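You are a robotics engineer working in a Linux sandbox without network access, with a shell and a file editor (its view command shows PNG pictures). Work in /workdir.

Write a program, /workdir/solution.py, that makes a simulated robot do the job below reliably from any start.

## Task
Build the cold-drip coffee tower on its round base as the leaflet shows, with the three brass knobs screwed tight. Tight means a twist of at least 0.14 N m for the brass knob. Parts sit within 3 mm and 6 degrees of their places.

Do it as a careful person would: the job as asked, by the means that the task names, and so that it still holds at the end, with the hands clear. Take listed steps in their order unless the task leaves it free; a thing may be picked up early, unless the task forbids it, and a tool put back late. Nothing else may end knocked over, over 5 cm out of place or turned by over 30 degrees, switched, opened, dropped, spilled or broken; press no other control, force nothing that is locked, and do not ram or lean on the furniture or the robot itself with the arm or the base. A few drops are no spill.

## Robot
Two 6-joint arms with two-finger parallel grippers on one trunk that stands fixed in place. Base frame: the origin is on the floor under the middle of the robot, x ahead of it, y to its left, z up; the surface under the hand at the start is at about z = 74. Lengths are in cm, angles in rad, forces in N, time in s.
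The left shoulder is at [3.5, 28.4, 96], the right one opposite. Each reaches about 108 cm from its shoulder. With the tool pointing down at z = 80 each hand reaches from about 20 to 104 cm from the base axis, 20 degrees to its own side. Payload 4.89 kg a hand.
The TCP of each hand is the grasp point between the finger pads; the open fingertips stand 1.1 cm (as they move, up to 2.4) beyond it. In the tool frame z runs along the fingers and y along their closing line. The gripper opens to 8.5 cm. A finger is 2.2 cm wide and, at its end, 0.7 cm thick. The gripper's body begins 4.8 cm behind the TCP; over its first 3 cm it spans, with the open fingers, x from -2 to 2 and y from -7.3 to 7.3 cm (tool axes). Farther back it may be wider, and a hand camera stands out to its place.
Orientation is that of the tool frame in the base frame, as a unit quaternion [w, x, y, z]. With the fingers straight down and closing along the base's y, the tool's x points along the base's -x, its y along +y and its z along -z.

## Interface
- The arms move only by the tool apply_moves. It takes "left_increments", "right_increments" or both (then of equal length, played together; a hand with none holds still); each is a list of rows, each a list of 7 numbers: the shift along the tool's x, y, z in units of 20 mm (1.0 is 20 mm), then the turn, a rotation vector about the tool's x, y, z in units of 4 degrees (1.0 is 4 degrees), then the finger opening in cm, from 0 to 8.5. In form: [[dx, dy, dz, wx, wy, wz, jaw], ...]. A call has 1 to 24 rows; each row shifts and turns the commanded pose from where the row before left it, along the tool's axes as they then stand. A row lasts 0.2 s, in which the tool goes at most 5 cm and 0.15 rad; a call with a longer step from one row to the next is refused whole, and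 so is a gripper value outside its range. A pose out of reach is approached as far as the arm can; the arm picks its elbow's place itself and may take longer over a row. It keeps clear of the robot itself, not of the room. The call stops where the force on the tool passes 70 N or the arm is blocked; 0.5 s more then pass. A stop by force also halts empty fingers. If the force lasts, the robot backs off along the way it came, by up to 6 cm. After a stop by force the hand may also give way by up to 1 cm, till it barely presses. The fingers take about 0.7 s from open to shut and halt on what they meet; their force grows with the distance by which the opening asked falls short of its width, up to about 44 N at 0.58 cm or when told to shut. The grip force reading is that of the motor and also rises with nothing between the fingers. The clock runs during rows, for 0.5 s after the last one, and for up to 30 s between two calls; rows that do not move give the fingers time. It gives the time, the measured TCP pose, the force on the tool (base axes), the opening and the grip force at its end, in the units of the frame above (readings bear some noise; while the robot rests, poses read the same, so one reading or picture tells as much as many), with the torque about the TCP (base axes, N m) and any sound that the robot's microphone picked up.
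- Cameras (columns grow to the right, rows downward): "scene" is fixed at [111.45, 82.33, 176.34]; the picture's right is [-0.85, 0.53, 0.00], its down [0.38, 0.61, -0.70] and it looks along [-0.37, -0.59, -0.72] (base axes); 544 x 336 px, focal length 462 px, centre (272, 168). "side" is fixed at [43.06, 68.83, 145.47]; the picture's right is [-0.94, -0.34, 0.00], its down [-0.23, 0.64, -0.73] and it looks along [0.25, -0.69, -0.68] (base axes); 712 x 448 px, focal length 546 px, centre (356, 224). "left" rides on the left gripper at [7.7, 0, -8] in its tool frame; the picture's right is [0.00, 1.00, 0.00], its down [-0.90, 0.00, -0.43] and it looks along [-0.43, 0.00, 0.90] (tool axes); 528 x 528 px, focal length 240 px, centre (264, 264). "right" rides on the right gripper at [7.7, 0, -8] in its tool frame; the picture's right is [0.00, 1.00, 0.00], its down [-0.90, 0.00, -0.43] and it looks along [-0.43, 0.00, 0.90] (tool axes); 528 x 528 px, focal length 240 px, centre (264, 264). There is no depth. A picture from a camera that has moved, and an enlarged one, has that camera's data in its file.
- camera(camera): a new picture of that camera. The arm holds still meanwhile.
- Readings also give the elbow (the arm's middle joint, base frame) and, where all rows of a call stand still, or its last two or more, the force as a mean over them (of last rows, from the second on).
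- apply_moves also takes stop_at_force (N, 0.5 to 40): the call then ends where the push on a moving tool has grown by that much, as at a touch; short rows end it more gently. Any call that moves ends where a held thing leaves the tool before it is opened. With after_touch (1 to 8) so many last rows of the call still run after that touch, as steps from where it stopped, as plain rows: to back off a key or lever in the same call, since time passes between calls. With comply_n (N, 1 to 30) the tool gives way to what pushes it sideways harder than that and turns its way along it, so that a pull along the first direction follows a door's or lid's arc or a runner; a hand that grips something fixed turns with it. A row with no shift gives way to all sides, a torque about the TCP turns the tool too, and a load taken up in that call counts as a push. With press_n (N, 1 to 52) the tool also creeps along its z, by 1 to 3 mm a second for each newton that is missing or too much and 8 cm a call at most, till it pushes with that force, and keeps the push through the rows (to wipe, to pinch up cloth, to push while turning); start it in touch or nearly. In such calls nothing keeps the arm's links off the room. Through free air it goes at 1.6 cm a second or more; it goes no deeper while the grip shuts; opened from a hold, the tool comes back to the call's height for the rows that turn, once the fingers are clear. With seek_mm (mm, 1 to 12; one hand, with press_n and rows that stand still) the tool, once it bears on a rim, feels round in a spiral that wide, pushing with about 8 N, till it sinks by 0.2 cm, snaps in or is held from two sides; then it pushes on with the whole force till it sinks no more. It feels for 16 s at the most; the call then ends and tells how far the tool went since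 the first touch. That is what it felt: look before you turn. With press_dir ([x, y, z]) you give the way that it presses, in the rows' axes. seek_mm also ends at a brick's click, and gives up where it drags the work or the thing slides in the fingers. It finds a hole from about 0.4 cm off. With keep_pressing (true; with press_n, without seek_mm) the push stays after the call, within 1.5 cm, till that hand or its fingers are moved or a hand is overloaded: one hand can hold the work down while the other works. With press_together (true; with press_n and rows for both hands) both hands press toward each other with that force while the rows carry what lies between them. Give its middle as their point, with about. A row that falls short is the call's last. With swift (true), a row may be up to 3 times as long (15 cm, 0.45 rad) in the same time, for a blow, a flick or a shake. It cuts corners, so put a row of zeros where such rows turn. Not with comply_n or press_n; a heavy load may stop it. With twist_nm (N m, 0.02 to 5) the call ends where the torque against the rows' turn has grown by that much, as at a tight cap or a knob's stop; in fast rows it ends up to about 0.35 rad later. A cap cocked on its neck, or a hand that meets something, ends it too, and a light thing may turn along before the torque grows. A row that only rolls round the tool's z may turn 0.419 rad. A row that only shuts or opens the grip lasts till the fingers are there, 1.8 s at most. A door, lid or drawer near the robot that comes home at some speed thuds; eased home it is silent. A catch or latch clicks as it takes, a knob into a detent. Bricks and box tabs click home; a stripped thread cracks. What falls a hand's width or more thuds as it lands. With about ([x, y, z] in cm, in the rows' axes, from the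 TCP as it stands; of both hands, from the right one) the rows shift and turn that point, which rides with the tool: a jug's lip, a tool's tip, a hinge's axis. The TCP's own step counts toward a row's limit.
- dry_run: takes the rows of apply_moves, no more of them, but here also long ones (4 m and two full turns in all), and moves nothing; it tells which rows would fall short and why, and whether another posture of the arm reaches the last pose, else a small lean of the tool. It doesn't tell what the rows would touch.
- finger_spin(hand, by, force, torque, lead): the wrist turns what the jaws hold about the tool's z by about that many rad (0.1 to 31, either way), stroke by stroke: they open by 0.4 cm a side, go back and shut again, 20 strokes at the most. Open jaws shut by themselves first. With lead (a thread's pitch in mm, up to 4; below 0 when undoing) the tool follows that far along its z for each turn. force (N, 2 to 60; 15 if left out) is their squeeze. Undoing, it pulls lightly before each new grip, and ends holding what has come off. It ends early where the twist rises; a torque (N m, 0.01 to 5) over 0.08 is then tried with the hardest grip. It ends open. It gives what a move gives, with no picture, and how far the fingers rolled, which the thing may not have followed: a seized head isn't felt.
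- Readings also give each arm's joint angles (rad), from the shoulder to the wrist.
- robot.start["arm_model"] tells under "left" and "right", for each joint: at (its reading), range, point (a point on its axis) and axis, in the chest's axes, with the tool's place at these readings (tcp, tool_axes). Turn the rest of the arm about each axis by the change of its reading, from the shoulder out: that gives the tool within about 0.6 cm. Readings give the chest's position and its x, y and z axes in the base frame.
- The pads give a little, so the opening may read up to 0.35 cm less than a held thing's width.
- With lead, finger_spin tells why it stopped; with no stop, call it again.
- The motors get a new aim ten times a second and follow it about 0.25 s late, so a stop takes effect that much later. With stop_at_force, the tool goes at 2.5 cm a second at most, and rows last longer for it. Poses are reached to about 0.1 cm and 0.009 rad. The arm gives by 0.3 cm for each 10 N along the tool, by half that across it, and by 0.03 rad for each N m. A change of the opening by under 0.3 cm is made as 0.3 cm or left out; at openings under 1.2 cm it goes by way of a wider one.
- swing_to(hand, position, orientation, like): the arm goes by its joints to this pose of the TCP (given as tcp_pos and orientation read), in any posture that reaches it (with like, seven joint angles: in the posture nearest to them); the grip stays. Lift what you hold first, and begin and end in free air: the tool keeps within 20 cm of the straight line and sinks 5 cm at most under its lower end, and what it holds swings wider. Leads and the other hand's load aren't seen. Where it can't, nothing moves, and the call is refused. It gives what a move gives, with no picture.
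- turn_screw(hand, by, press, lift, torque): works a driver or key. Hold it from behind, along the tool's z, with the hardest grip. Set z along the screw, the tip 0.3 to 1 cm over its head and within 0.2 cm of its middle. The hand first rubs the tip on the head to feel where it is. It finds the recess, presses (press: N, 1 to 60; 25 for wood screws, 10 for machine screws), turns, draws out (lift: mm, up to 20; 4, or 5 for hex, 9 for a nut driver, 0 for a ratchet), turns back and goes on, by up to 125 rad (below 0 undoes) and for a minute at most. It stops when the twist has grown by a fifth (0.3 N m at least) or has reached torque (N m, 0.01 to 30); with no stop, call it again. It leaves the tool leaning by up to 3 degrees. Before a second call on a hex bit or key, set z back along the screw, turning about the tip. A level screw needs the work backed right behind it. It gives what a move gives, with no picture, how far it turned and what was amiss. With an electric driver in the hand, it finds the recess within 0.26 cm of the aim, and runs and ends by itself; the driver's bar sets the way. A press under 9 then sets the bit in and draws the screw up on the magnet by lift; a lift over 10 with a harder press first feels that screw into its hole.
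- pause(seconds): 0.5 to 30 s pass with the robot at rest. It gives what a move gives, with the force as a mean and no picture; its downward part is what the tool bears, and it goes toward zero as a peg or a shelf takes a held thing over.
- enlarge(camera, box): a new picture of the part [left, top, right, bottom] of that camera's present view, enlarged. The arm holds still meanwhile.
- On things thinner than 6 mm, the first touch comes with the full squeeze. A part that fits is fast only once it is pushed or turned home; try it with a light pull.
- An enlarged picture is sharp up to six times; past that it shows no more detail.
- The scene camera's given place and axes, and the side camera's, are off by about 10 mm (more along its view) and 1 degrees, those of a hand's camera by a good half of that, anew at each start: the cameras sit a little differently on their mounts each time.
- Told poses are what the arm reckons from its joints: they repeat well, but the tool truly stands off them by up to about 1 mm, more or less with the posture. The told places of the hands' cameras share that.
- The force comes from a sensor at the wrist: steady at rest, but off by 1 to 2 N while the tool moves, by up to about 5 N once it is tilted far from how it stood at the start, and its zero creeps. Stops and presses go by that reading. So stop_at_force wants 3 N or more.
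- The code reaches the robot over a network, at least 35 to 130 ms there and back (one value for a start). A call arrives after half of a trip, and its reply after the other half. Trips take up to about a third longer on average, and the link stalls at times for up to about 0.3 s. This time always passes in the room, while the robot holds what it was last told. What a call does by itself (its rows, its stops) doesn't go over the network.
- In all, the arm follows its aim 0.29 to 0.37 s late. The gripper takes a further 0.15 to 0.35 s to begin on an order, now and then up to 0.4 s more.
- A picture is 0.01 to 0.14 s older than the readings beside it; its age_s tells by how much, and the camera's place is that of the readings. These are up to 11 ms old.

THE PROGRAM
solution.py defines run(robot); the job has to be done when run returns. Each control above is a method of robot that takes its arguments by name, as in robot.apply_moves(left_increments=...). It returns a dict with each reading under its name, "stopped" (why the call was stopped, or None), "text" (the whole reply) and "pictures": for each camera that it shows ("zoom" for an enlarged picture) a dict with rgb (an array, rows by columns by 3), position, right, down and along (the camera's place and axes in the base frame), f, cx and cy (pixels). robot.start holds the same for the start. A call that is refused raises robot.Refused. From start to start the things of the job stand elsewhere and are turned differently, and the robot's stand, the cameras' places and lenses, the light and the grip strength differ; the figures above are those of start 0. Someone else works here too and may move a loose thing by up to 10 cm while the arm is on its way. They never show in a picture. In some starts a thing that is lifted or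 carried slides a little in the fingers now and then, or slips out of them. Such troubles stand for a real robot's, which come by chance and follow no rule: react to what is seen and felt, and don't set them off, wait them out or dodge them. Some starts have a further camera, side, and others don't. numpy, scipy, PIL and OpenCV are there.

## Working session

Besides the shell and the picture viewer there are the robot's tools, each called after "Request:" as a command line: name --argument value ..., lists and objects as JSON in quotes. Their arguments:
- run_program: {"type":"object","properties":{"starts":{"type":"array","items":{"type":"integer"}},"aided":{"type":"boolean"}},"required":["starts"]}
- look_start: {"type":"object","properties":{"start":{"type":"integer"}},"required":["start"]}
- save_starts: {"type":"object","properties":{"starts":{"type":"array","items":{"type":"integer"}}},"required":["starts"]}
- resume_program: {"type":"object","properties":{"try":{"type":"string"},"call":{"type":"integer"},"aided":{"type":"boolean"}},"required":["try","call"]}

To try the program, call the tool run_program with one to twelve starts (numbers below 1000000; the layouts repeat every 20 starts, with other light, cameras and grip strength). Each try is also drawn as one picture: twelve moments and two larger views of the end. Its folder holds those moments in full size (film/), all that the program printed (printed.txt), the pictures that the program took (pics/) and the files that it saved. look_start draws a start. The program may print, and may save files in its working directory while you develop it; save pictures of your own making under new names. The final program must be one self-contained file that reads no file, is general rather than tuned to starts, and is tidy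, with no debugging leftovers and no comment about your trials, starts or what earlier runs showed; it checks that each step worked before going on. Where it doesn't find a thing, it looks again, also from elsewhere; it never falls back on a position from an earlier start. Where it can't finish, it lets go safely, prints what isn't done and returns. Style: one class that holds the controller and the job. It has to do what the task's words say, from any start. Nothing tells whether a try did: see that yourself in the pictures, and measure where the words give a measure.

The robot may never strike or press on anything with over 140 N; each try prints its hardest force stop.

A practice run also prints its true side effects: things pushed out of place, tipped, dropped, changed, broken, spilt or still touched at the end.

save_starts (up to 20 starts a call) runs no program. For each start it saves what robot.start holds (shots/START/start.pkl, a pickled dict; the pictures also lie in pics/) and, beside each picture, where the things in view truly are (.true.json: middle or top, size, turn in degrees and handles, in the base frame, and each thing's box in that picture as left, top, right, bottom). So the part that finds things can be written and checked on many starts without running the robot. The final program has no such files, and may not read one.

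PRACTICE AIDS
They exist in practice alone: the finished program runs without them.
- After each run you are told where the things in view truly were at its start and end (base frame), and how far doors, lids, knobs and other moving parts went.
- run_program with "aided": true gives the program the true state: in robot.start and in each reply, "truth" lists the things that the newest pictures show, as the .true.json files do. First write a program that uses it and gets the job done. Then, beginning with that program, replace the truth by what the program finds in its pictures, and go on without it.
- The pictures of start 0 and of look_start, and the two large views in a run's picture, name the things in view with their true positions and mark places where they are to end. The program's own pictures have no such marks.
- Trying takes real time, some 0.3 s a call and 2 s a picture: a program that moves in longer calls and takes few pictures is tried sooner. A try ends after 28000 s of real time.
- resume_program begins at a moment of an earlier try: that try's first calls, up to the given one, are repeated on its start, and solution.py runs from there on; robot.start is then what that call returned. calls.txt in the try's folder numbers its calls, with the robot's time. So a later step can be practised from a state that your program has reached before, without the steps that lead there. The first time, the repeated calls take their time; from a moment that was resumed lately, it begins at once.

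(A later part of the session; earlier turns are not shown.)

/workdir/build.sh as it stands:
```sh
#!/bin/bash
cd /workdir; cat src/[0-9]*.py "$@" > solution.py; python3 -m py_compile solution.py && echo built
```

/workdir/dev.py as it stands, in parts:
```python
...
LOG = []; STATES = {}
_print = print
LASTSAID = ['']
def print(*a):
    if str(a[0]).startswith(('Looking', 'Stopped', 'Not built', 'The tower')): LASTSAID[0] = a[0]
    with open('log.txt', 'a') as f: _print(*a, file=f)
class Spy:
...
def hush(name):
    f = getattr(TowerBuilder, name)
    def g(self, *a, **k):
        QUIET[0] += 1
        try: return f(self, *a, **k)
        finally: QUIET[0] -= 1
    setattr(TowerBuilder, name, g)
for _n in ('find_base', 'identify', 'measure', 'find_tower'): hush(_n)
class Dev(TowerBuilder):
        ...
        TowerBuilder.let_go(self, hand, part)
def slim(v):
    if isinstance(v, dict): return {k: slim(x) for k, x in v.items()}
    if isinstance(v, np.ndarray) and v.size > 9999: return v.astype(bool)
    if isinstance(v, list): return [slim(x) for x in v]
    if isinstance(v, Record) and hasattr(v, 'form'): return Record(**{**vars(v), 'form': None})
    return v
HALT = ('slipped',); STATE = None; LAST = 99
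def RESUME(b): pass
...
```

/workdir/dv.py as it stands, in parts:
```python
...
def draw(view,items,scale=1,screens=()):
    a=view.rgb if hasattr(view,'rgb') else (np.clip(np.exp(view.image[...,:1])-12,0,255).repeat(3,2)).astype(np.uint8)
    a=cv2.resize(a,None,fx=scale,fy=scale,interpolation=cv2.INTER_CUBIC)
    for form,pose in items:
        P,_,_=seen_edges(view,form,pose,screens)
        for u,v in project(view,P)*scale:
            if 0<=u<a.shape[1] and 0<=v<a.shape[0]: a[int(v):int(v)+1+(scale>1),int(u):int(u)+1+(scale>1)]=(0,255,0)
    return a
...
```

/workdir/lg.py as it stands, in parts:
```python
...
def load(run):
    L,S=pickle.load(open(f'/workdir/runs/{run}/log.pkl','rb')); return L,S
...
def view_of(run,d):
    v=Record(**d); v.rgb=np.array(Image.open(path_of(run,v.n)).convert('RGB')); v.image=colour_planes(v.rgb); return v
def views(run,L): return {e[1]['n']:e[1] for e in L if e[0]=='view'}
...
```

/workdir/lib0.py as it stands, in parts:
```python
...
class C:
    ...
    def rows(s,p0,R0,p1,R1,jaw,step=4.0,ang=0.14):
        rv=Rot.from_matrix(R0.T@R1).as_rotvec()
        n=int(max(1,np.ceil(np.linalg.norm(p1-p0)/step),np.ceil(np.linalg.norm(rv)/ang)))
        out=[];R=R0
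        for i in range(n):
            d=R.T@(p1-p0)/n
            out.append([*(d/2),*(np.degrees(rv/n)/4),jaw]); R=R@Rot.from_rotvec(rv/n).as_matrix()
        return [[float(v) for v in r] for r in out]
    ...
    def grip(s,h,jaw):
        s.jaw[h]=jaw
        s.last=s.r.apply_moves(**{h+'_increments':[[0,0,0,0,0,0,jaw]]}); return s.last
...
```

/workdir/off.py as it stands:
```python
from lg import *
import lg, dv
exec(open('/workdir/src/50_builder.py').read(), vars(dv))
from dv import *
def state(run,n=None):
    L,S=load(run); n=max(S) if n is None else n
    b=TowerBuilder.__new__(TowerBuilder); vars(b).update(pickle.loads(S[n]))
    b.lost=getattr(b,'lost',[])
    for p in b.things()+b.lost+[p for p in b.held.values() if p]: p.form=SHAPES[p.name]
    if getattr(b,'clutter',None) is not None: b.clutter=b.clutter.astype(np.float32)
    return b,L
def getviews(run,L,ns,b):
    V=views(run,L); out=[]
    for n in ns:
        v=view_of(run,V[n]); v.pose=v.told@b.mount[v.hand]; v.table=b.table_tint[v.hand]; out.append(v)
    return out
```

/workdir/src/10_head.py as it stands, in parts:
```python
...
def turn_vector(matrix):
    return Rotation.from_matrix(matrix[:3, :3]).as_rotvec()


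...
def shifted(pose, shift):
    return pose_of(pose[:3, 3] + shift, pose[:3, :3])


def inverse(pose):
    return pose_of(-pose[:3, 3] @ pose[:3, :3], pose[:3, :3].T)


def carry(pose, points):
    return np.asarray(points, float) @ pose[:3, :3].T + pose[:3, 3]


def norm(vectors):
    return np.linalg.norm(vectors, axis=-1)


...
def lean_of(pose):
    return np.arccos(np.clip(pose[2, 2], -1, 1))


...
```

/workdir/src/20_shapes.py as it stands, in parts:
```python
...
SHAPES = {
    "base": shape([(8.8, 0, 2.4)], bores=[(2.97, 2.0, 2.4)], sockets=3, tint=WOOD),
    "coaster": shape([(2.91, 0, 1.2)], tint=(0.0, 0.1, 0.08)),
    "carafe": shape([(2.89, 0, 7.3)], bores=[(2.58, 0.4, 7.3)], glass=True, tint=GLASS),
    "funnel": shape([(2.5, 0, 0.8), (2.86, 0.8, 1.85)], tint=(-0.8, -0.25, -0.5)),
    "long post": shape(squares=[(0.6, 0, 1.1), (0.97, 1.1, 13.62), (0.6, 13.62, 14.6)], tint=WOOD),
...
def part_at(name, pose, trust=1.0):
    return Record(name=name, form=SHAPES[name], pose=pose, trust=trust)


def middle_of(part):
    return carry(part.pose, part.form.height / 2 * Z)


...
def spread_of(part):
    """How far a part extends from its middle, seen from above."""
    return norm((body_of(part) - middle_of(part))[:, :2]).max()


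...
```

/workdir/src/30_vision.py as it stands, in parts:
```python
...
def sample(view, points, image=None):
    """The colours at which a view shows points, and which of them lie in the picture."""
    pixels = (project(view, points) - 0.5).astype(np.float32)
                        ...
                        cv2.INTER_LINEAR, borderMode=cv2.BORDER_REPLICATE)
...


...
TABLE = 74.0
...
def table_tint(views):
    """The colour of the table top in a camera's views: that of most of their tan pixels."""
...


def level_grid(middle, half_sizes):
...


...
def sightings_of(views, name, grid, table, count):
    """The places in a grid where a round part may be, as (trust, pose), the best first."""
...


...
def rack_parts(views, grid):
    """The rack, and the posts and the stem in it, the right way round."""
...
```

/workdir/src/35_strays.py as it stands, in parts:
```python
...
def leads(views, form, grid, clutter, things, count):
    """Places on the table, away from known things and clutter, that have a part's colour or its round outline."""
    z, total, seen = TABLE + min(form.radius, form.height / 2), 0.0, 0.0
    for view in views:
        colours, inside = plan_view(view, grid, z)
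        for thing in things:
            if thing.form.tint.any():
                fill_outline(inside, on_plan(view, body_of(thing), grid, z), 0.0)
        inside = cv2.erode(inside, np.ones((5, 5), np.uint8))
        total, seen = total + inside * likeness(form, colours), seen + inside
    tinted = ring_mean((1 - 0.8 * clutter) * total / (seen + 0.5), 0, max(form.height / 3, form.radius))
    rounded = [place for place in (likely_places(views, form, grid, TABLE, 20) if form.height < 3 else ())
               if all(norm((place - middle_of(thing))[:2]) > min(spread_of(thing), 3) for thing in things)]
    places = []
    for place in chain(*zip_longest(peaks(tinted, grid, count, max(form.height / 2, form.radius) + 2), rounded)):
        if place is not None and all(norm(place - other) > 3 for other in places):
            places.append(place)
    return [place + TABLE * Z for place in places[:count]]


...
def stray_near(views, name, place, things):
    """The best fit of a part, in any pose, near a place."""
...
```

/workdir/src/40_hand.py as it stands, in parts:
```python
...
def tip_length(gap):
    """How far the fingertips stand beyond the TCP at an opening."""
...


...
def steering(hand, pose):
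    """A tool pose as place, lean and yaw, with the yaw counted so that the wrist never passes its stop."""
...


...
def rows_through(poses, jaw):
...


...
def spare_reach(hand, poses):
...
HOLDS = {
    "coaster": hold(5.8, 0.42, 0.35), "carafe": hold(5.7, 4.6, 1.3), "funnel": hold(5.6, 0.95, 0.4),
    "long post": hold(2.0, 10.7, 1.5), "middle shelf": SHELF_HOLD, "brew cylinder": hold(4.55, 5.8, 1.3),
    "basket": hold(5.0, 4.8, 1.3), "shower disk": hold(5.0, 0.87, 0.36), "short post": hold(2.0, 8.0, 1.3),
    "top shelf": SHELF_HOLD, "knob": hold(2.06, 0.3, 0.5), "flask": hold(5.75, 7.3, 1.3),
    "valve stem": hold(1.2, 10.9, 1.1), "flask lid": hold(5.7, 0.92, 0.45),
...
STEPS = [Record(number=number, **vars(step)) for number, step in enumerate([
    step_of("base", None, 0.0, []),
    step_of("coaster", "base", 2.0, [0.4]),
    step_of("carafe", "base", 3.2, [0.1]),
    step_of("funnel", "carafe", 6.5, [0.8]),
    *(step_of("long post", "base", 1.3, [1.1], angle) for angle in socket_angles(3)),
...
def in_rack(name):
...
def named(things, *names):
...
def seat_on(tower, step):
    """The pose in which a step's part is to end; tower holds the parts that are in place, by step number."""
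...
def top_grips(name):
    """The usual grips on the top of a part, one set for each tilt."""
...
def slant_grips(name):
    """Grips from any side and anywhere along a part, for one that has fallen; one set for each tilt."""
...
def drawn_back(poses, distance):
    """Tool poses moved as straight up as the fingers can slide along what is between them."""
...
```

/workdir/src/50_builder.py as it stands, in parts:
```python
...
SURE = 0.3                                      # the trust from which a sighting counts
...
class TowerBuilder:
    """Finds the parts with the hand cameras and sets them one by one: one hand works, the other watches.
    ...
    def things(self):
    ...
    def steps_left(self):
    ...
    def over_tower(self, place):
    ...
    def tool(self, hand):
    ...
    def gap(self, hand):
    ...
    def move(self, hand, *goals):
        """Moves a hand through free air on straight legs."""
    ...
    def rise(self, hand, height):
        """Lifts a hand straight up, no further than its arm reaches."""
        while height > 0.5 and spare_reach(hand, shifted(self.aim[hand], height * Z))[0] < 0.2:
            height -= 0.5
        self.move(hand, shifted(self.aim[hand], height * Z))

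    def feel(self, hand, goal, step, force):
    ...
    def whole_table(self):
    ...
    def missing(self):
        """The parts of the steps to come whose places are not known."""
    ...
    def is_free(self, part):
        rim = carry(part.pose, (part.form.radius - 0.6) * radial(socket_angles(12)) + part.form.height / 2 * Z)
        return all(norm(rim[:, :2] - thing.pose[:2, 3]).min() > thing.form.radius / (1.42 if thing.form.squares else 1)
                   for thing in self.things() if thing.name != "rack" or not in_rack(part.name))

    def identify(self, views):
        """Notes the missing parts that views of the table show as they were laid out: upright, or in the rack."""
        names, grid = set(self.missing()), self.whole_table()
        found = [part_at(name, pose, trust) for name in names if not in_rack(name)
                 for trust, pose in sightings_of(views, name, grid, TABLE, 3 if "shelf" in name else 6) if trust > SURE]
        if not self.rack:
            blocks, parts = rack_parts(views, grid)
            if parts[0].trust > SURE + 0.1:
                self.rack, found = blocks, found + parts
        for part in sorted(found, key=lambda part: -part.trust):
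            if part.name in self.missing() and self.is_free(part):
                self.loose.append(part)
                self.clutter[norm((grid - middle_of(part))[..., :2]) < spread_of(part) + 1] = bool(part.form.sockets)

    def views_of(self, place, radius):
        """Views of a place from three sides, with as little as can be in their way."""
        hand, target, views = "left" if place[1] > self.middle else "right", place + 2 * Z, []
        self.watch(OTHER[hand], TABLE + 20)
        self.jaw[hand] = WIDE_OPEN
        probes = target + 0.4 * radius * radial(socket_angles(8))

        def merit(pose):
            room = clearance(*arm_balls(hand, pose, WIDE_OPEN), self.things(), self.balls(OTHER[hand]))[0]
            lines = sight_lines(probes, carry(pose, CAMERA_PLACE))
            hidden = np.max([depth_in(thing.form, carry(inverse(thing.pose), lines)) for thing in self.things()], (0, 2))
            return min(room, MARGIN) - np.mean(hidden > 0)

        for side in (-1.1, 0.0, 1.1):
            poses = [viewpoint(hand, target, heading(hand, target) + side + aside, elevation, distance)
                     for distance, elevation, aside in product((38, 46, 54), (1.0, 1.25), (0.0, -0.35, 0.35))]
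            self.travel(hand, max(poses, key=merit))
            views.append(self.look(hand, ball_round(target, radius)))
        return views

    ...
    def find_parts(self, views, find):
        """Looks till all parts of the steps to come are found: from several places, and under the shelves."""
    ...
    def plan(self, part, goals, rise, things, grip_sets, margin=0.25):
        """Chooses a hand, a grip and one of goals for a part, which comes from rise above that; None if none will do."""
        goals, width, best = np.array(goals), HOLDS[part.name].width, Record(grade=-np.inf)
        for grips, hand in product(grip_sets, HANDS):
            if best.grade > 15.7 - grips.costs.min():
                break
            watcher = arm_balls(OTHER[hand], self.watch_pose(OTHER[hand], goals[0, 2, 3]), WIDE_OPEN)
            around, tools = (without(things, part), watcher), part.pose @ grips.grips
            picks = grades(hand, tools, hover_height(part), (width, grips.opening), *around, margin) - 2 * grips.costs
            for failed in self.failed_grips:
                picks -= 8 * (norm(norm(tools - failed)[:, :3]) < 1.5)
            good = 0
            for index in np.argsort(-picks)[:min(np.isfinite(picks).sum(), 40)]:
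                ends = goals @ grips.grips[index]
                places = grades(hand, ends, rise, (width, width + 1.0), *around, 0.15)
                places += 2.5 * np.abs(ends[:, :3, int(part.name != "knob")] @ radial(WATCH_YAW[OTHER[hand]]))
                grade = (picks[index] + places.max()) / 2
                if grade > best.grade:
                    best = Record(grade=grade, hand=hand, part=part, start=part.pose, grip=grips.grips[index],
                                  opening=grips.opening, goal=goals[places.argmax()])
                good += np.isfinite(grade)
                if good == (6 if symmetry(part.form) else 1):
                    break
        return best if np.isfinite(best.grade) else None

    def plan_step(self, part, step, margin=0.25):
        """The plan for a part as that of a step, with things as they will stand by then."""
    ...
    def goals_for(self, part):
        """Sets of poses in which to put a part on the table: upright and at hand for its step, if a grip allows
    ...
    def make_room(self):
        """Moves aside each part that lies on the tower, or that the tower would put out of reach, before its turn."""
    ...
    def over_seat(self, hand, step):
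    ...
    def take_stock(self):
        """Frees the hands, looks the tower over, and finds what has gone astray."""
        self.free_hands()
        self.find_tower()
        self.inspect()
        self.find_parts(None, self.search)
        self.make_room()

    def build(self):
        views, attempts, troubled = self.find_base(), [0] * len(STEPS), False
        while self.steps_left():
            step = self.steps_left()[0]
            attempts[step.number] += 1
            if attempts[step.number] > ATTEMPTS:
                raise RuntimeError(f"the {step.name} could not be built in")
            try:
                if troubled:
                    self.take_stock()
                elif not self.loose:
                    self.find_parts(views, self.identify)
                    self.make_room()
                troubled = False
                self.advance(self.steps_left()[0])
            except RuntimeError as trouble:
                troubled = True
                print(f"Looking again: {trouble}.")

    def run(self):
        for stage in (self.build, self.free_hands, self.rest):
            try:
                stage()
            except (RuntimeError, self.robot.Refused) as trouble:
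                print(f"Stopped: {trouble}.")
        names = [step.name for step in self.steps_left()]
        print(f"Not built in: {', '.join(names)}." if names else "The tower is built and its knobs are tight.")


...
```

```bash
cd /workdir && grep -n "def identify" -A75 src_ctx4/50_builder.py; grep -h "identify" runs/01[5678]_start*/log.txt | sed 's/.*MISSING/MISSING/' | cut -c1-200
```

```text
265:    def identify(self, views, grid):
266-        """Notes the missing parts that views show in a grid; returns doubtful sightings of the rest."""
267-        names = set(self.missing())
268-        found = [part_at(name, pose, trust) for name in names if not in_rack(name)
269-                 for trust, pose in sightings_of(views, name, grid, TABLE, 3 if "shelf" in name else 6)]
270-        if any(map(in_rack, names)) and not self.rack:
271-            blocks, parts = rack_parts(views, grid)
272-            found += parts
273-            self.rack = blocks if parts[0].trust > SURE + 0.1 else []
274-        doubtful = []
275-        for part in sorted(found, key=lambda part: -part.trust):
276-            if part.name in self.missing() and self.is_free(part):
277-                again = any(lost.name == part.name and norm(lost.pose[:3, 3] - part.pose[:3, 3]) < 1 for lost in self.lost)
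278-                sure = bool(self.rack) if in_rack(part.name) else part.trust > SURE + 0.2 * again
279-                (self.loose if sure else doubtful).append(part)
280-        return doubtful
281-
282-    def look_near(self, place, radius):
283-        """Looks at a patch of the table from two sides and notes the missing parts in it."""
284-        hand, views = "left" if place[1] > self.middle else "right", []
285-        target = np.array([*place[:2], TABLE + 4])
286-        self.watch(OTHER[hand], TABLE + 20)
287-        self.jaw[hand] = WIDE_OPEN
288-        for yaw in (-0.5, 0.5):
289-            self.travel(hand, viewpoint(hand, target, heading(hand, target) + yaw, 1.15, 46))
290-            views.append(self.look(hand, ball_round(target, radius + 3)))
291-        self.identify(views, level_grid(place[:2], (radius, radius)))
292-
293-    def search(self, views):
294-        """Notes the missing parts in views of the whole table, with a closer look at the doubtful ones."""
295-        doubtful = self.identify(views, self.whole_table())
296-        for _ in range(3):
297-            for name in dict.fromkeys(self.missing()):
298-                part = next((part for part in doubtful if part.name == name and self.is_free(part)), None)
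299-                if part and name in self.missing():
300-                    doubtful = without(doubtful, part)
301-                    self.look_near(part.pose[:3, 3], 20 if in_rack(name) else part.form.radius + 6)
302-
303-    def find_parts(self, views=None):
304-        """Looks till all parts of the steps to come are found: from several places, and under the shelves."""
305-        for x, y in SURVEYS:
306-            if self.missing():
307-                self.search(views or self.survey(x, y))
308-            for shelf in [part for part in self.loose if part.form.sockets and part.pose[2, 3] > TABLE + 0.4]:
309-                if any(SHAPES[name].height < 2.5 and not SHAPES[name].sockets for name in self.missing()):
310-                    place = shelf.pose[:3, 3]
311-                    self.relocate(shelf)
312-                    self.look_near(place, 12)
313-            views = None
314-
315-    def refit(self, hand, part):
316-        """Takes a close look at a loose part; tells whether it is still there."""
317-        prior = (0.4, 0.4, 0.1, 0.02, 0.02, 0.05) if part.form.sockets else STANDING
318-        pose, part.trust = fit([self.look_at(hand, [part], 1.5)], part.form, part.pose, prior,
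319-                               screens=without(self.things(), part))
320-        if part.trust > SURE:
321-            part.pose = pose
322-        return part.trust > SURE
323-
324-    def find_tower(self):
325-        """Finds the base again, with all that stands on it."""
326-        base, views = self.tower[0], []
327-        for hand in (hand for hand in HANDS if not self.held[hand]):
328-            self.watch(hand, TABLE + 12)
329-            views.append(self.look(hand, ball_round(base.pose[:3, 3], 18)))
330-        for trust, pose in sightings_of(views, "base", level_grid(base.pose[:2, 3], (12, 12)), TABLE, 2)[:1]:
331-            if trust > SURE:
332-                yaw = yaw_of(base.pose) + wrap(yaw_of(pose) - yaw_of(base.pose), 2 * np.pi / 3)
333-                move = upright([*pose[:2, 3], TABLE], yaw) @ inverse(base.pose)
334-                for part in self.tower:
335-                    part.pose = move @ part.pose
336-
337-    def sight(self, hand, part, step):
338-        """Views of a part and its supports from both hands, made to agree on the supports."""
339-        supports = [thing for thing in self.tower if thing.name == step.support]
340-        views = [self.look_at(h, [part, *supports], 1.2) for h in (hand, OTHER[hand])]
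MISSING ['coaster', 'knob', 'flask'] [('flask', array([ 61., -38.]), np.float64(0.3)), ('knob', array([ 61., -38.]), np.float64(0.19)), ('knob', array([ 87., -12.]), np.float64(0.16))]
MISSING ['coaster', 'knob', 'flask'] [('coaster', array([ 81., -45.]), np.float64(0.1)), ('coaster', array([ 85., -43.]), np.float64(0.06)), ('coaster', array([ 80., -48.]), np.float64(0.06))]
MISSING ['coaster', 'knob'] [('coaster', array([ 59., -32.]), np.float64(0.07)), ('coaster', array([ 65., -33.]), np.float64(0.06)), ('coaster', array([ 57., -34.]), np.float64(0.06))]
MISSING ['coaster', 'knob'] [('coaster', array([79., 59.]), np.float64(0.16)), ('coaster', array([83., 63.]), np.float64(0.15)), ('coaster', array([83., 60.]), np.float64(0.14))]
MISSING ['coaster'] [('coaster', array([ 83., -15.]), np.float64(0.1)), ('coaster', array([ 91., -15.]), np.float64(0.06)), ('coaster', array([89., -8.]), np.float64(0.06))]
MISSING ['coaster'] [('coaster', array([ 89., -74.]), np.float64(0.18)), ('coaster', array([ 91., -68.]), np.float64(0.12)), ('coaster', array([ 96., -75.]), np.float64(0.08))]
MISSING ['coaster'] [('coaster', array([ 82., -29.]), np.float64(0.15)), ('coaster', array([ 79., -29.]), np.float64(0.13)), ('coaster', array([ 76., -24.]), np.float64(0.13))]
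MISSING [] []
MISSING [] []
MISSING [] []
MISSING ['carafe', 'flask'] [('flask', array([ 62., -30.]), np.float64(0.28)), ('carafe', array([ 71., -14.]), np.float64(0.27)), ('carafe', array([ 60., -71.]), np.float64(0.18))]
MISSING ['flask'] [('flask', array([ 73., -19.]), np.float64(0.06))]
MISSING [] []
MISSING ['carafe'] [('carafe', array([ 85., -12.]), np.float64(0.25)), ('carafe', array([ 88., -63.]), np.float64(0.06))]
MISSING [] []
MISSING [] []
MISSING [] []
MISSING ['knob'] [('knob', array([87., -3.]), np.float64(0.22)), ('knob', array([86., -4.]), np.float64(0.14))]
MISSING [] []
MISSING ['carafe'] [('carafe', array([ 71., -14.]), np.float64(0.28))]
MISSING [] []
MISSING ['long post'] []
MISSING ['long post'] []
MISSING ['long post'] []
MISSING ['long post'] []
MISSING ['long post'] []
MISSING ['long post'] []
MISSING ['long post'] []
MISSING ['long post'] []
MISSING ['long post'] []
MISSING ['long post'] []
MISSING ['long post'] []
MISSING ['long post'] []
MISSING ['carafe', 'flask'] [('carafe', array([ 70., -17.]), np.float64(0.28)), ('flask', array([ 72., -41.]), np.float64(0.25)), ('carafe', array([ 74., -43.]), np.float64(0.1))]
MISSING ['flask'] [('flask', array([ 75., -22.]), np.float64(0.03))]
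MISSING [] []
MISSING ['knob'] [('knob', array([101., -17.]), np.float64(0.08)), ('knob', array([76., 60.]), np.float64(0.07)), ('knob', array([85., 12.]), np.float64(0.06))]
MISSING ['knob'] [('knob', array([106., -20.]), np.float64(0.07)), ('knob', array([105., -12.]), np.float64(0.05)), ('knob', array([ 99., -10.]), np.float64(0.04))]
MISSING ['knob'] [('knob', array([74., 61.]), np.float64(0.06)), ('knob', array([76., 59.]), np.float64(0.05)), ('knob', array([76., 60.]), np.float64(0.05))]
MISSING ['knob'] [('knob', array([87., 19.]), np.float64(0.09)), ('knob', array([86., 11.]), np.float64(0.04)), ('knob', array([85.,  8.]), np.float64(0.04))]
MISSING ['knob'] [('knob', array([74., 42.]), np.float64(0.07)), ('knob', array([94.,  7.]), np.float64(0.06)), ('knob', array([74., 38.]), np.float64(0.06))]
MISSING ['knob'] [('knob', array([75., 37.]), np.float64(0.15))]
MISSING ['knob'] [('knob', array([100.,   3.]), np.float64(0.07)), ('knob', array([100.,   1.]), np.float64(0.07)), ('knob', array([95.,  3.]), np.float64(0.06))]
MISSING ['knob'] [('knob', array([75., 39.]), np.float64(0.13)), ('knob', array([70., 42.]), np.float64(0.04))]
MISSING ['knob'] [('knob', array([ 93., -10.]), np.float64(0.1)), ('knob', array([78., 39.]), np.float64(0.06)), ('knob', array([91.,  6.]), np.float64(0.06))]
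MISSING ['knob'] [('knob', array([91., -4.]), np.float64(0.05)), ('knob', array([91., -3.]), np.float64(0.04)), ('knob', array([97., -6.]), np.float64(0.04))]
MISSING ['knob'] [('knob', array([73., 38.]), np.float64(0.17)), ('knob', array([75., 37.]), np.float64(0.07)), ('knob', array([77., 34.]), np.float64(0.04))]
MISSING ['knob'] [('knob', array([88.,  6.]), np.float64(0.15)), ('knob', array([86.,  5.]), np.float64(0.14)), ('knob', array([87., 12.]), np.float64(0.05))]
MISSING ['knob'] [('knob', array([101., -17.]), np.float64(0.11)), ('knob', array([76., 60.]), np.float64(0.08)), ('knob', array([76., 40.]), np.float64(0.07))]
MISSING ['knob'] [('knob', array([105., -12.]), np.float64(0.06)), ('knob', array([ 96., -15.]), np.float64(0.05)), ('knob', array([102., -11.]), np.float64(0.03))]
MISSING ['knob'] [('knob', array([76., 60.]), np.float64(0.06)), ('knob', array([76., 59.]), np.float64(0.05)), ('knob', array([74., 61.]), np.float64(0.05))]
MISSING ['knob'] [('knob', array([74., 38.]), np.float64(0.19)), ('knob', array([75., 38.]), np.float64(0.16)), ('knob', array([77., 34.]), np.float64(0.03))]
MISSING ['knob'] [('knob', array([74., 38.]), np.float64(0.14)), ('knob', array([74., 42.]), np.float64(0.06)), ('knob', array([105., -55.]), np.float64(0.05))]
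MISSING ['knob'] [('knob', array([75., 38.]), np.float64(0.19))]
MISSING ['knob'] [('knob', array([75., 37.]), np.float64(0.2)), ('knob', array([70., 42.]), np.float64(0.04))]
MISSING ['knob'] [('knob', array([105., -54.]), np.float64(0.07)), ('knob', array([100., -58.]), np.float64(0.05)), ('knob', array([105., -55.]), np.float64(0.05))]
MISSING ['knob'] [('knob', array([ 93., -10.]), np.float64(0.17)), ('knob', array([ 92., -10.]), np.float64(0.09)), ('knob', array([93., -9.]), np.float64(0.08))]
MISSING ['knob'] [('knob', array([91., -3.]), np.float64(0.04)), ('knob', array([ 95., -15.]), np.float64(0.03)), ('knob', array([88., -4.]), np.float64(0.03))]
MISSING ['knob'] [('knob', array([85., -5.]), np.float64(0.12)), ('knob', array([ 95., -14.]), np.float64(0.04)), ('knob', array([94., -4.]), np.float64(0.04))]
MISSING ['knob'] [('knob', array([97., -6.]), np.float64(0.04)), ('knob', array([91., -5.]), np.float64(0.04)), ('knob', array([98., -3.]), np.float64(0.04))]
MISSING ['knob'] [('knob', array([101., -17.]), np.float64(0.11)), ('knob', array([102., -16.]), np.float64(0.09)), ('knob', array([76., 60.]), np.float64(0.08))]
MISSING ['knob'] [('knob', array([107., -20.]), np.float64(0.08)), ('knob', array([105., -12.]), np.float64(0.04)), ('knob', array([ 99., -10.]), np.float64(0.04))]
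MISSING ['knob'] [('knob', array([107., -20.]), np.float64(0.06)), ('knob', array([105., -12.]), np.float64(0.05)), ('knob', array([106., -15.]), np.float64(0.04))]
MISSING ['knob'] [('knob', array([76., 60.]), np.float64(0.06)), ('knob', array([76., 59.]), np.float64(0.05)), ('knob', array([74., 61.]), np.float64(0.05))]
MISSING ['knob'] [('knob', array([74., 38.]), np.float64(0.16)), ('knob', array([74., 42.]), np.float64(0.1)), ('knob', array([94.,  7.]), np.float64(0.04))]
MISSING ['knob'] [('knob', array([75., 39.]), np.float64(0.09)), ('knob', array([70., 42.]), np.float64(0.04))]
MISSING ['knob'] [('knob', array([75., 37.]), np.float64(0.19))]
MISSING ['knob'] [('knob', array([100.,   3.]), np.float64(0.09)), ('knob', array([95.,  2.]), np.float64(0.06)), ('knob', array([98.,  1.]), np.float64(0.06))]
MISSING ['knob'] [('knob', array([ 93., -10.]), np.float64(0.23)), ('knob', array([78., 39.]), np.float64(0.06)), ('knob', array([76., 60.]), np.float64(0.04))]
MISSING ['knob'] [('knob', array([91., -4.]), np.float64(0.05)), ('knob', array([97., -6.]), np.float64(0.04)), ('knob', array([ 95., -14.]), np.float64(0.04))]
MISSING ['knob'] [('knob', array([74., 38.]), np.float64(0.17)), ('knob', array([75., 38.]), np.float64(0.06))]
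MISSING ['knob'] [('knob', array([76., 60.]), np.float64(0.07)), ('knob', array([76., 59.]), np.float64(0.06)), ('knob', array([76., 61.]), np.float64(0.06))]
MISSING ['knob'] [('knob', array([101., -17.]), np.float64(0.09)), ('knob', array([76., 60.]), np.float64(0.08)), ('knob', array([76., 40.]), np.float64(0.07))]
MISSING ['knob'] [('knob', array([105., -12.]), np.float64(0.05)), ('knob', array([ 99., -10.]), np.float64(0.04)), ('knob', array([102., -11.]), np.float64(0.04))]
MISSING ['knob'] [('knob', array([76., 59.]), np.float64(0.06)), ('knob', array([76., 60.]), np.float64(0.05)), ('knob', array([74., 61.]), np.float64(0.05))]
MISSING ['knob'] [('knob', array([74., 38.]), np.float64(0.19)), ('knob', array([75., 38.]), np.float64(0.15)), ('knob', array([70., 42.]), np.float64(0.04))]
MISSING ['knob'] [('knob', array([74., 38.]), np.float64(0.14)), ('knob', array([76., 60.]), np.float64(0.11)), ('knob', array([74., 42.]), np.float64(0.1))]
MISSING ['knob'] [('knob', array([75., 38.]), np.float64(0.16)), ('knob', array([70., 43.]), np.float64(0.04))]
MISSING ['knob'] [('knob', array([76., 61.]), np.float64(0.06)), ('knob', array([76., 59.]), np.float64(0.05)), ('knob', array([76., 60.]), np.float64(0.05))]
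MISSING ['knob'] [('knob', array([75., 38.]), np.float64(0.17))]
MISSING ['knob'] [('knob', array([ 92., -10.]), np.float64(0.21)), ('knob', array([ 93., -10.]), np.float64(0.19)), ('knob', array([76., 60.]), np.float64(0.07))]
MISSING ['knob'] [('knob', array([97., -6.]), np.float64(0.04)), ('knob', array([94., -5.]), np.float64(0.04)), ('knob', array([ 95., -15.]), np.float64(0.04))]
MISSING ['knob'] [('knob', array([86., -5.]), np.float64(0.1)), ('knob', array([86., -7.]), np.float64(0.07)), ('knob', array([94., -5.]), np.float64(0.03))]
MISSING ['knob'] [('knob', array([76., 59.]), np.float64(0.07)), ('knob', array([76., 60.]), np.float64(0.06)), ('knob', array([76., 61.]), np.float64(0.06))]
MISSING ['flask'] [('flask', array([ 84., -31.]), np.float64(0.26)), ('flask', array([ 68., -59.]), np.float64(0.13))]
MISSING [] []
MISSING ['carafe'] [('carafe', array([84., -1.]), np.float64(0.25)), ('carafe', array([ 92., -61.]), np.float64(0.05))]
MISSING [] []
MISSING [] []
MISSING [] []
MISSING ['knob'] [('knob', array([89., 22.]), np.float64(0.16)), ('knob', array([77., 20.]), np.float64(0.08)), ('knob', array([71., 21.]), np.float64(0.07))]
MISSING [] []
MISSING ['carafe'] [('carafe', array([84.,  6.]), np.float64(0.17))]
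MISSING [] []
MISSING [] []
MISSING ['knob', 'flask'] [('knob', array([76., 12.]), np.float64(0.28)), ('flask', array([ 88., -39.]), np.float64(0.21)), ('knob', array([68., 33.]), np.float64(0.08))]
MISSING ['flask'] [('flask', array([82., 11.]), np.float64(0.04)), ('flask', array([80.,  8.]), np.float64(0.03)), ('flask', array([73., 10.]), np.float64(0.03))]
MISSING [] []
MISSING [] []
MISSING ['carafe', 'flask'] [('carafe', array([ 70., -17.]), np.float64(0.27)), ('flask', array([ 72., -41.]), np.float64(0.25)), ('carafe', array([ 74., -43.]), np.float64(0.11))]
MISSING ['flask'] [('flask', array([ 65., -12.]), np.float64(0.02))]
MISSING [] []
MISSING ['short post'] []
MISSING ['flask'] [('flask', array([ 84., -31.]), np.float64(0.25)), ('flask', array([ 68., -59.]), np.float64(0.13))]
MISSING [] []
MISSING [] []
MISSING ['carafe'] [('carafe', array([84., -1.]), np.float64(0.26)), ('carafe', array([ 92., -61.]), np.float64(0.06))]
MISSING [] []
MISSING [] []
MISSING ['basket'] [('basket', array([ 57., -35.]), np.float64(0.13)), ('basket', array([ 60., -35.]), np.float64(0.1)), ('basket', array([ 40., -43.]), np.float64(0.05))]
MISSING [] []
MISSING ['carafe'] [('carafe', array([84.,  6.]), np.float64(0.18)), ('carafe', array([ 85., -64.]), np.float64(0.06))]
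MISSING [] []
MISSING [] []
MISSING ['flask'] [('flask', array([ 88., -39.]), np.float64(0.21))]
MISSING [] []
MISSING [] []
```

```bash
cd /workdir && python3 - <<'E'
import re
p='src/50_builder.py'; s=open(p).read()
a=s.index('    def identify(self, views):'); b=s.index('    def views_of(')
s=s[:a]+'''    def identify(self, views, grid):
        """Notes the missing parts that views show standing in a grid; returns the doubtful sightings, the best first."""
        doubtful, found = [], [part_at(name, pose, trust) for name in set(self.missing()) if not in_rack(name)
                               for trust, pose in sightings_of(views, name, grid, TABLE, 3 if "shelf" in name else 6)]
        for part in sorted(found, key=lambda part: -part.trust):
            if part.name in self.missing() and self.is_free(part):
                (self.loose if part.trust > SURE else doubtful).append(part)
        return doubtful

    def read_layout(self, views):
        """Notes the rack and the parts as they were laid out, with a closer look at the doubtful ones."""
        grid = self.whole_table()
        if not self.rack:
            blocks, parts = rack_parts(views, grid)
            if parts[0].trust > SURE + 0.1:
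                self.rack, self.loose = blocks, self.loose + parts
        for part in self.identify(views, grid):
            if part.trust > SURE / 3 and part.name in self.missing() and self.is_free(part):
                place = part.pose[:3, 3]
                self.identify(self.views_of(place, 6 + part.form.height / 2), level_grid(place[:2], (9, 9)))
        for part in self.loose:
            self.clutter[norm((grid - middle_of(part))[..., :2]) < spread_of(part) + 1] = bool(part.form.sockets)

'''+s[b:]
s=s.replace('''        return all(norm(rim[:, :2] - thing.pose[:2, 3]).min() > thing.form.radius / (1.42 if thing.form.squares else 1)
                   for thing in self.things() if thing.name != "rack" or not in_rack(part.name))''','''        return all(norm(rim[:, :2] - thing.pose[:2, 3]).min() > thing.form.radius / (1.42 if thing.form.squares else 1)
                   for thing in self.things())''')
s=s.replace("self.find_parts(views, self.identify)","self.find_parts(views, self.read_layout)")
s=s.replace(" start=part.pose, grip="," grip=")
s=s.replace('''        """Lifts a hand straight up, no further than its arm reaches."""
        while height > 0.5 and spare_reach(hand, shifted(self.aim[hand], height * Z))[0] < 0.2:
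            height -= 0.5
        self.move(hand, shifted(self.aim[hand], height * Z))
''','''        """Lifts a hand with what it holds, or off what it has let go, no further than its arm reaches."""
        while height > 0.5 and spare_reach(hand, shifted(self.aim[hand], height * Z))[0] < 0.2:
            height -= 0.5
        self.move(hand, shifted(self.aim[hand], height * Z) if self.held[hand] else drawn_back(self.aim[hand], height))
''')
s=s.replace('''        self.find_parts(None, self.search)
        self.make_room()
''','''        self.find_parts(None, self.search)
        name = self.steps_left()[0].name
        if not named(self.loose, name):
            raise LookupError(f"the {name} is nowhere to be seen")
        self.make_room()
''')
s=s.replace("except (RuntimeError, self.robot.Refused) as trouble:","except (RuntimeError, LookupError, self.robot.Refused) as trouble:")
open(p,'w').write(s)
p='src/35_strays.py'; s=open(p).read()
s=s.replace("if form.height < 3 else ())","if form.radius > 1.5 or form.dome else ())")
open(p,'w').write(s)

p='dev.py'; s=open(p).read()
a=s.index("for _n in ('find_base'"); b=s.index("def slim(v)")
s=s[:a]+'''for _n in ('find_base', 'identify', 'read_layout', 'measure', 'find_tower', 'look_near'): hush(_n)
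def say(p): return '%s mid%s axis%s q%.2f' % (p.name, middle_of(p).round(1), p.pose[:3, 2].round(2), p.trust)
class Dev(TowerBuilder):
    def look(self, *a, **k):
        v = TowerBuilder.look(self, *a, **k); v.n = self.robot.n
        LOG.append(('view', dict((x, y) for x, y in vars(v).items() if x != 'image')))
        return v
    def identify(self, views, grid):
        before = list(self.loose); d = TowerBuilder.identify(self, views, grid)
        print('identify', [v.n for v in views], ' '.join('%s%s%.2f' % (p.name[:5], p.pose[:2, 3].round(1), p.trust) for p in self.loose if not any(p is q for q in before)), 'MISSING', self.missing(), ' '.join('%s%s%.2f' % (p.name[:5], p.pose[:2, 3].round(), p.trust) for p in d[:3]))
        return d
    def views_of(self, *a):
        self.lastviews = TowerBuilder.views_of(self, *a); return self.lastviews
    def look_near(self, name, place, *a):
        t = time.process_time(); p = TowerBuilder.look_near(self, name, place, *a); vs = vars(self).pop('lastviews')
        LOG.append(('fit', [dict((x, y) for x, y in vars(v).items() if x != 'image') for v in vs], p.name, p.pose, (p.pose, p.trust), None, place, None, [(t.name, t.pose) for t in self.things()]))
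        print('  NEAR', place.round(1), [v.n for v in vs], say(p), 'cpu %.0f' % (time.process_time() - t)); return p
    def search(self, views):
        print('  SEARCH', [v.n for v in views], self.missing()); self.save(); TowerBuilder.search(self, views)
    def calibrate(self, hand, *a):
        b = TowerBuilder.calibrate(self, hand, *a); print('calib', hand, b.pose[:3, 3], '%.2f' % b.trust); return b
    def relocate(self, part):
        self.save(); print('  RELOCATE at', self.robot.n, say(part)); ok = TowerBuilder.relocate(self, part)
        if not ok: print('  NO WAY')
        return ok
    def pick(self, p, *a):
        s = steering(p.hand, p.part.pose @ p.grip); e = steering(p.hand, p.goal @ p.grip)
        print('== %s #%d t%.0f cpu%.0f %s grade %.1f pick %s lean %s yaw %.0f goal %s axis %s lean %s yaw %.0f' % (p.part.name, self.robot.n, self.reading['t'], time.process_time(), p.hand, p.grade, s[:3].round(1), np.degrees(s[3:5]).round(), np.degrees(s[5]), p.goal[:3, 3].round(1), p.goal[:3, 2].round(1), np.degrees(e[3:5]).round(), np.degrees(e[5])))
        TowerBuilder.pick(self, p, *a)
    def check(self, hand, part, step, tol):
        TowerBuilder.check(self, hand, part, step, tol); e = inverse(seat_on(self.tower, step)) @ part.pose
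        print('   %s %s q%.2f mm%s lean %.1f' % ('CHECK' if tol == 0.3 else 'inspect', part.name, part.trust, e[:3, 3] * 10, np.degrees(lean_of(e))), '' if step.number in self.tower else 'REJECTED')
    def take_stock(self):
        self.save(); print('STOCK at', self.robot.n, LASTSAID[0])
        for c in ('scene',): self.robot.camera(camera=c)
        if any(w in LASTSAID[0] for w in HALT):
            for c in ('left', 'right'): self.robot.camera(camera=c)
            raise SystemError('halt ' + LASTSAID[0])
        TowerBuilder.take_stock(self)
    def measure(self, hand, step, widely):
        p = self.held[hand]; before = p.in_tool
        TowerBuilder.measure(self, hand, step, widely)
        d = p.in_tool @ inverse(before); c = (tip_length(self.gap(hand)) - HOLDS[p.name].depth) * Z
        shift, r = (carry(d, c) - c) * 10, np.degrees(turn_vector(d))
        print('    %s hand %s q%.2f mm%s r%s' % ('SLID' if norm(shift) > 2.5 or norm(r) > 2 else '    ', p.name, p.trust, shift.round(1), r.round(1)))
    def find_tower(self):
        b = self.tower[0].pose; TowerBuilder.find_tower(self); print('tower moved', (self.tower[0].pose - b)[:3, 3])
    def save(self):
        STATES[self.robot.n] = pickle.dumps({k: slim(v) for k, v in vars(self).items() if k not in ('robot', 'lastviews', 'reading')} | {'reading': {k: v for k, v in self.reading.items() if k != 'pictures'}})
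    def advance(self, step):
        self.save()
        if step.number > LAST or time.time() - T0 > LIMIT: raise SystemError('last')
        TowerBuilder.advance(self, step)
    def travel(self, hand, goal):
        p = self.held[hand]; n = self.steps_left()[0].number if self.tower and self.steps_left() else 0
        if p and n in DROPS and STEPS[n].name == p.name: self.share = DROPS.pop(n)
        TowerBuilder.travel(self, hand, goal)
    def play(self, hand, poses, **o):
        if 'share' in vars(self):
            share = vars(self).pop('share'); rows = rows_through([*poses, poses[-1]], 0.0); k = int(share * len(rows)); p = self.held[hand]
            rows += [[0] * 7 for _ in range(max(k + 8 - len(rows), 0))]
            for r in rows[k:k + 3]: r[6] = min(HOLDS[p.name].width + 0.6, 8.5)
            print('FORCED DROP', p.name, 'row', k, 'of', len(rows), poses[min(k, len(poses) - 1)][:3, 3].round())
            for i in range(0, len(rows), 24): self.reading = self.robot.apply_moves(**{hand + '_increments': rows[i:i + 24]})
            self.aim[hand] = self.tool(hand); self.held[hand] = None
            raise RuntimeError(f"the {p.name} slipped out of the fingers")
        return TowerBuilder.play(self, hand, poses, **o)
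    def feel_down(self, hand, *a):
        ok = TowerBuilder.feel_down(self, hand, *a); step = self.steps_left()[0]
        if self.held[hand] and self.held[hand].name == step.name and self.over_tower((self.tool(hand) @ self.held[hand].in_tool)[:3, 3]):
            h = self.over_seat(hand, step); print('      over seat %.2f' % h, 'CAUGHT ' + step.name if not ok and h > step.home else '')
        return ok
    def set_jaw(self, hand, o):
        TowerBuilder.set_jaw(self, hand, o)
        if o == 0: print('      gap %.2f F%s' % (self.gap(hand), self.reading[hand + '_ft_force']))
    def let_go(self, hand, part):
        if self.held[hand] and part.name == self.steps_left()[0].name: print('      release over seat %.2f' % self.over_seat(hand, self.steps_left()[0]))
        TowerBuilder.let_go(self, hand, part)
'''+s[b:]
a=s.index("HALT = (")
s=s[:a]+'''HALT = (); STATE = None; LAST = 99; DROPS = {}; T0 = time.time(); LIMIT = 6000
def RESUME(b): pass
def SETUP(b): pass
def revive(b):
    if isinstance(b.tower, list):
        b.tower = dict(enumerate(b.tower)); vars(b).pop('lost', None); b.failed_grips = []; b.wary = False; old = True
    else: old = False
    b.clutter = None if b.clutter is None else b.clutter.astype(np.float32)
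    for p in b.things() + [p for p in b.held.values() if p]: p.form = SHAPES[p.name]
    for part in b.loose if old else (): b.clutter[norm((b.whole_table() - middle_of(part))[..., :2]) < spread_of(part) + 1] = bool(part.form.sockets)
def run(robot):
    b = Dev(Spy(robot)); t = time.time()
    try:
        SETUP(b)
        if STATE:
            n, blob = STATE; b.robot.n = n
            vars(b).update(pickle.loads(zlib.decompress(base64.b64decode(blob)))); revive(b)
            b.find_base = lambda: None
            RESUME(b)
        b.run()
    except SystemError as e: print('ended:', e); _print('ended:', e)
    except Exception: print(traceback.format_exc()); _print(traceback.format_exc()[-150:])
    print('calls', b.robot.n, 'real %.0f s' % (time.time() - t), 'cpu %.0f' % time.process_time())
    pickle.dump((LOG, STATES), open('log.pkl', 'wb'))
'''
s=s.replace("if k not in ('robot', 'lastviews', 'reading')","if k not in ('robot', 'lastviews', 'reading', 'find_base')")
open(p,'w').write(s)
open('off.py','w').write('''from lg import *
import lg, dv
exec(open('/workdir/src/50_builder.py').read(), vars(dv))
from dv import *
def state(run,n=None):
    L,S=load(run); n=max(S) if n is None else n
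    b=TowerBuilder.__new__(TowerBuilder); vars(b).update(pickle.loads(S[n]))
    old=isinstance(b.tower,list)
    if old: b.tower=dict(enumerate(b.tower)); b.failed_grips=[]; b.wary=False
    for p in b.things()+getattr(b,'lost',[])+[p for p in b.held.values() if p]: p.form=SHAPES[p.name]
    if getattr(b,'clutter',None) is not None: b.clutter=b.clutter.astype(np.float32)
    for part in b.loose if old else (): b.clutter[norm((b.whole_table() - middle_of(part))[..., :2]) < spread_of(part) + 1] = bool(part.form.sockets)
    return b,L
def getviews(run,L,ns,b):
    V=views(run,L); out=[]
    for n in ns:
        v=view_of(run,V[n]); v.pose=v.told@b.mount[v.hand]; v.table=b.table_tint[v.hand]; out.append(v)
    return out
def say(p): return '%s mid%s axis%s q%.2f' % (p.name, middle_of(p).round(1), p.pose[:3, 2].round(2), p.trust)
def sayplan(p):
    if not p: return None
    s = steering(p.hand, p.part.pose @ p.grip); e = steering(p.hand, p.goal @ p.grip)
    return '%s %s grade %.1f grip z%.1f tilt %.0f pick %s lean %s yaw %.0f goal %s axis %s lean %s yaw %.0f' % (p.part.name, p.hand, p.grade, p.grip[2,3], np.degrees(np.arccos(-p.grip[2,2])), s[:3].round(1), np.degrees(s[3:5]).round(), np.degrees(s[5]), p.goal[:3, 3].round(1), p.goal[:3, 2].round(1), np.degrees(e[3:5]).round(), np.degrees(e[5]))
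''')
E
./build.sh dev.py
cat > s3.py <<'E'
from off import *
for run,n,name,near,sv in (('018_start295',320,'short post',[328,330],range(333,344,2)),('018_start296',267,'shower disk',[278,280],range(283,294,2)),('018_start297',244,'basket',[253,255],range(258,269,2))):
    b,L=state(run,n); print(run,b.missing())
    V=getviews(run,L,sv,b); t=time.time()
    ls=leads(V,SHAPES[name],b.whole_table(),b.clutter,b.things(),3); print(np.round(ls,1),'%.1fs'%(time.time()-t))
    N=getviews(run,L,near,b); t=time.time()
    p=max((stray_near(N,name,l,b.things()) for l in ls[:2] if sample(N[0],l[None,None])[1].all()),key=lambda p:p.trust); print(say(p),'%.1fs'%(time.time()-t))
    b.loose.append(p); t=time.time()
    pl=b.plan_step(p,b.steps_left()[0]); print('direct',sayplan(pl),'%.1fs'%(time.time()-t))
    for goals in b.goals_for(p):
        t=time.time(); pl=b.plan(p,goals,3.0,b.things(),top_grips(name)+slant_grips(name)); print(' reloc',len(goals),sayplan(pl),'%.1fs'%(time.time()-t))
        if pl: break
E
python3 s3.py
```

```text
built
018_start295 ['short post']
[[65.2 -8.3 74. ]
 [97.  -2.  74. ]
 [57.  20.2 74. ]] 0.2s
short post mid[65.8 -7.8 75. ] axis[ 0.66 -0.75 -0.  ] q0.62 45.4s
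direct None 0.5s
 reloc 288 None 0.3s
 reloc 384 None 0.4s
018_start296 ['shower disk']
[[ 61.8 -37.9  74. ]
 [ 36.8  61.6  74. ]
 [ 90.8  43.8  74. ]] 0.9s
shower disk mid[ 61.7 -38.   74.8] axis[ 0. -0. -1.] q0.65 2.9s
direct None 0.2s
 reloc 54 None 0.1s
 reloc 54 None 0.1s
 reloc 54 None 0.1s
 reloc 54 None 0.1s
 reloc 54 None 0.1s
 reloc 18 None 0.1s
 reloc 1728 shower disk right grade 2.1 grip z-0.5 tilt 120 pick [ 62.4 -37.4  76. ] lean [-0. 60.] yaw 40 goal [ 81.2 -43.9  76.2] axis [1.  0.  0.3] lean [  0. -46.] yaw 0 0.1s
018_start297 ['basket']
[[ 58.5 -35.2  74. ]
 [ 72.8 -36.   74. ]
 [ 43.2  48.   74. ]] 0.9s
basket mid[ 59.7 -34.9  76.3] axis[0.98 0.18 0.09] q0.55 13.4s
direct None 0.2s
 reloc 54 basket right grade 11.3 grip z7.2 tilt 24 pick [ 63.4 -34.1  76.9] lean [-24.  58.] yaw -3 goal [ 73. -52.  74.] axis [0. 0. 1.] lean [  0. -24.] yaw 0 0.0s
```

```bash
cd /workdir && cat > s4.py <<'E'
from off import *
run='018_start295'; b,L=state(run,320); name='short post'
N=getviews(run,L,[328,330],b)
import cProfile,pstats
pr=cProfile.Profile(); pr.enable()
p=stray_near(N,name,np.array([65.2,-8.3,74]),b.things()); pr.disable(); print(say(p))
pstats.Stats(pr).sort_stats('cumtime').print_stats(12)
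pickle.dump(p.pose,open('/tmp/p295.pkl','wb'))
for t in b.things(): print(t.name,middle_of(t).round(1),end='; ')
grid([draw(v,[(p.form,p.pose)],1)[::-1,::-1] for v in N],2)
E
python3 s4.py | cut -c1-1500 | grep -v "^$" | sed 's/\/workdir\///; s/\/usr.*site-packages//'
```

```text
short post mid[65.8 -7.8 75. ] axis[ 0.66 -0.75 -0.  ] q0.61
         1646533 function calls in 23.968 seconds
   Ordered by: cumulative time
   List reduced from 225 to 12 due to restriction <12>
   ncalls  tottime  percall  cumtime  percall filename:lineno(function)
        1    0.002    0.002   23.968   23.968 <string>:774(stray_near)
        1    0.197    0.197   17.209   17.209 <string>:729(likely_poses)
     1261    0.024    0.000   16.783    0.013 {built-in method builtins.sum}
     3783    0.026    0.000   16.759    0.004 <string>:742(<genexpr>)
     2522    0.334    0.000   15.324    0.006 <string>:713(match_map)
    10088    0.017    0.000    9.004    0.001 <string>:724(<genexpr>)
     7566    8.987    0.001    8.987    0.001 {filter2D}
     7650    1.248    0.000    7.308    0.001 <string>:193(depth_in)
       36    0.006    0.000    6.736    0.187 <string>:357(fit)
      268    0.006    0.000    6.637    0.025 <string>:327(edge_equations)
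      268    0.102    0.000    6.211    0.023 <string>:293(seen_edges)
     2790    0.187    0.000    5.942    0.002 <string>:207(outline)
base [73.3 -0.3 75.2]; coaster [73.2 -0.3 76.7]; carafe [73.3 -0.2 81.1]; funnel [73.3 -0.2 84.9]; long post [70.8  5.3 82.6]; long post [69.7 -5.3 82.6]; long post [79.4 -0.9 82.7]; middle shelf [73.2 -0.3 89.7]; brew cylinder [73.3 -0.4 91.2]; basket [73.4 -0.6 93.2]; shower disk [73.3 -0.6 96.7]; short post [67.1  0.3 95.9]; short post [60.7 23.  82.4]; valve stem [70.2 36.5 81.3]; flask lid [ 62.5 -26.8  74.9]; top shelf [ 91.7 -32.   75.4]; knob [56.3  6.7 75.2]; knob [67.3 12.8 75.2]; knob [ 60.6 -19.   75.2]; flask [ 72.1 -41.2  79. ]; rack [64.7 24.5 75.5]; rack [68.4 32.7 75.5]; 
```

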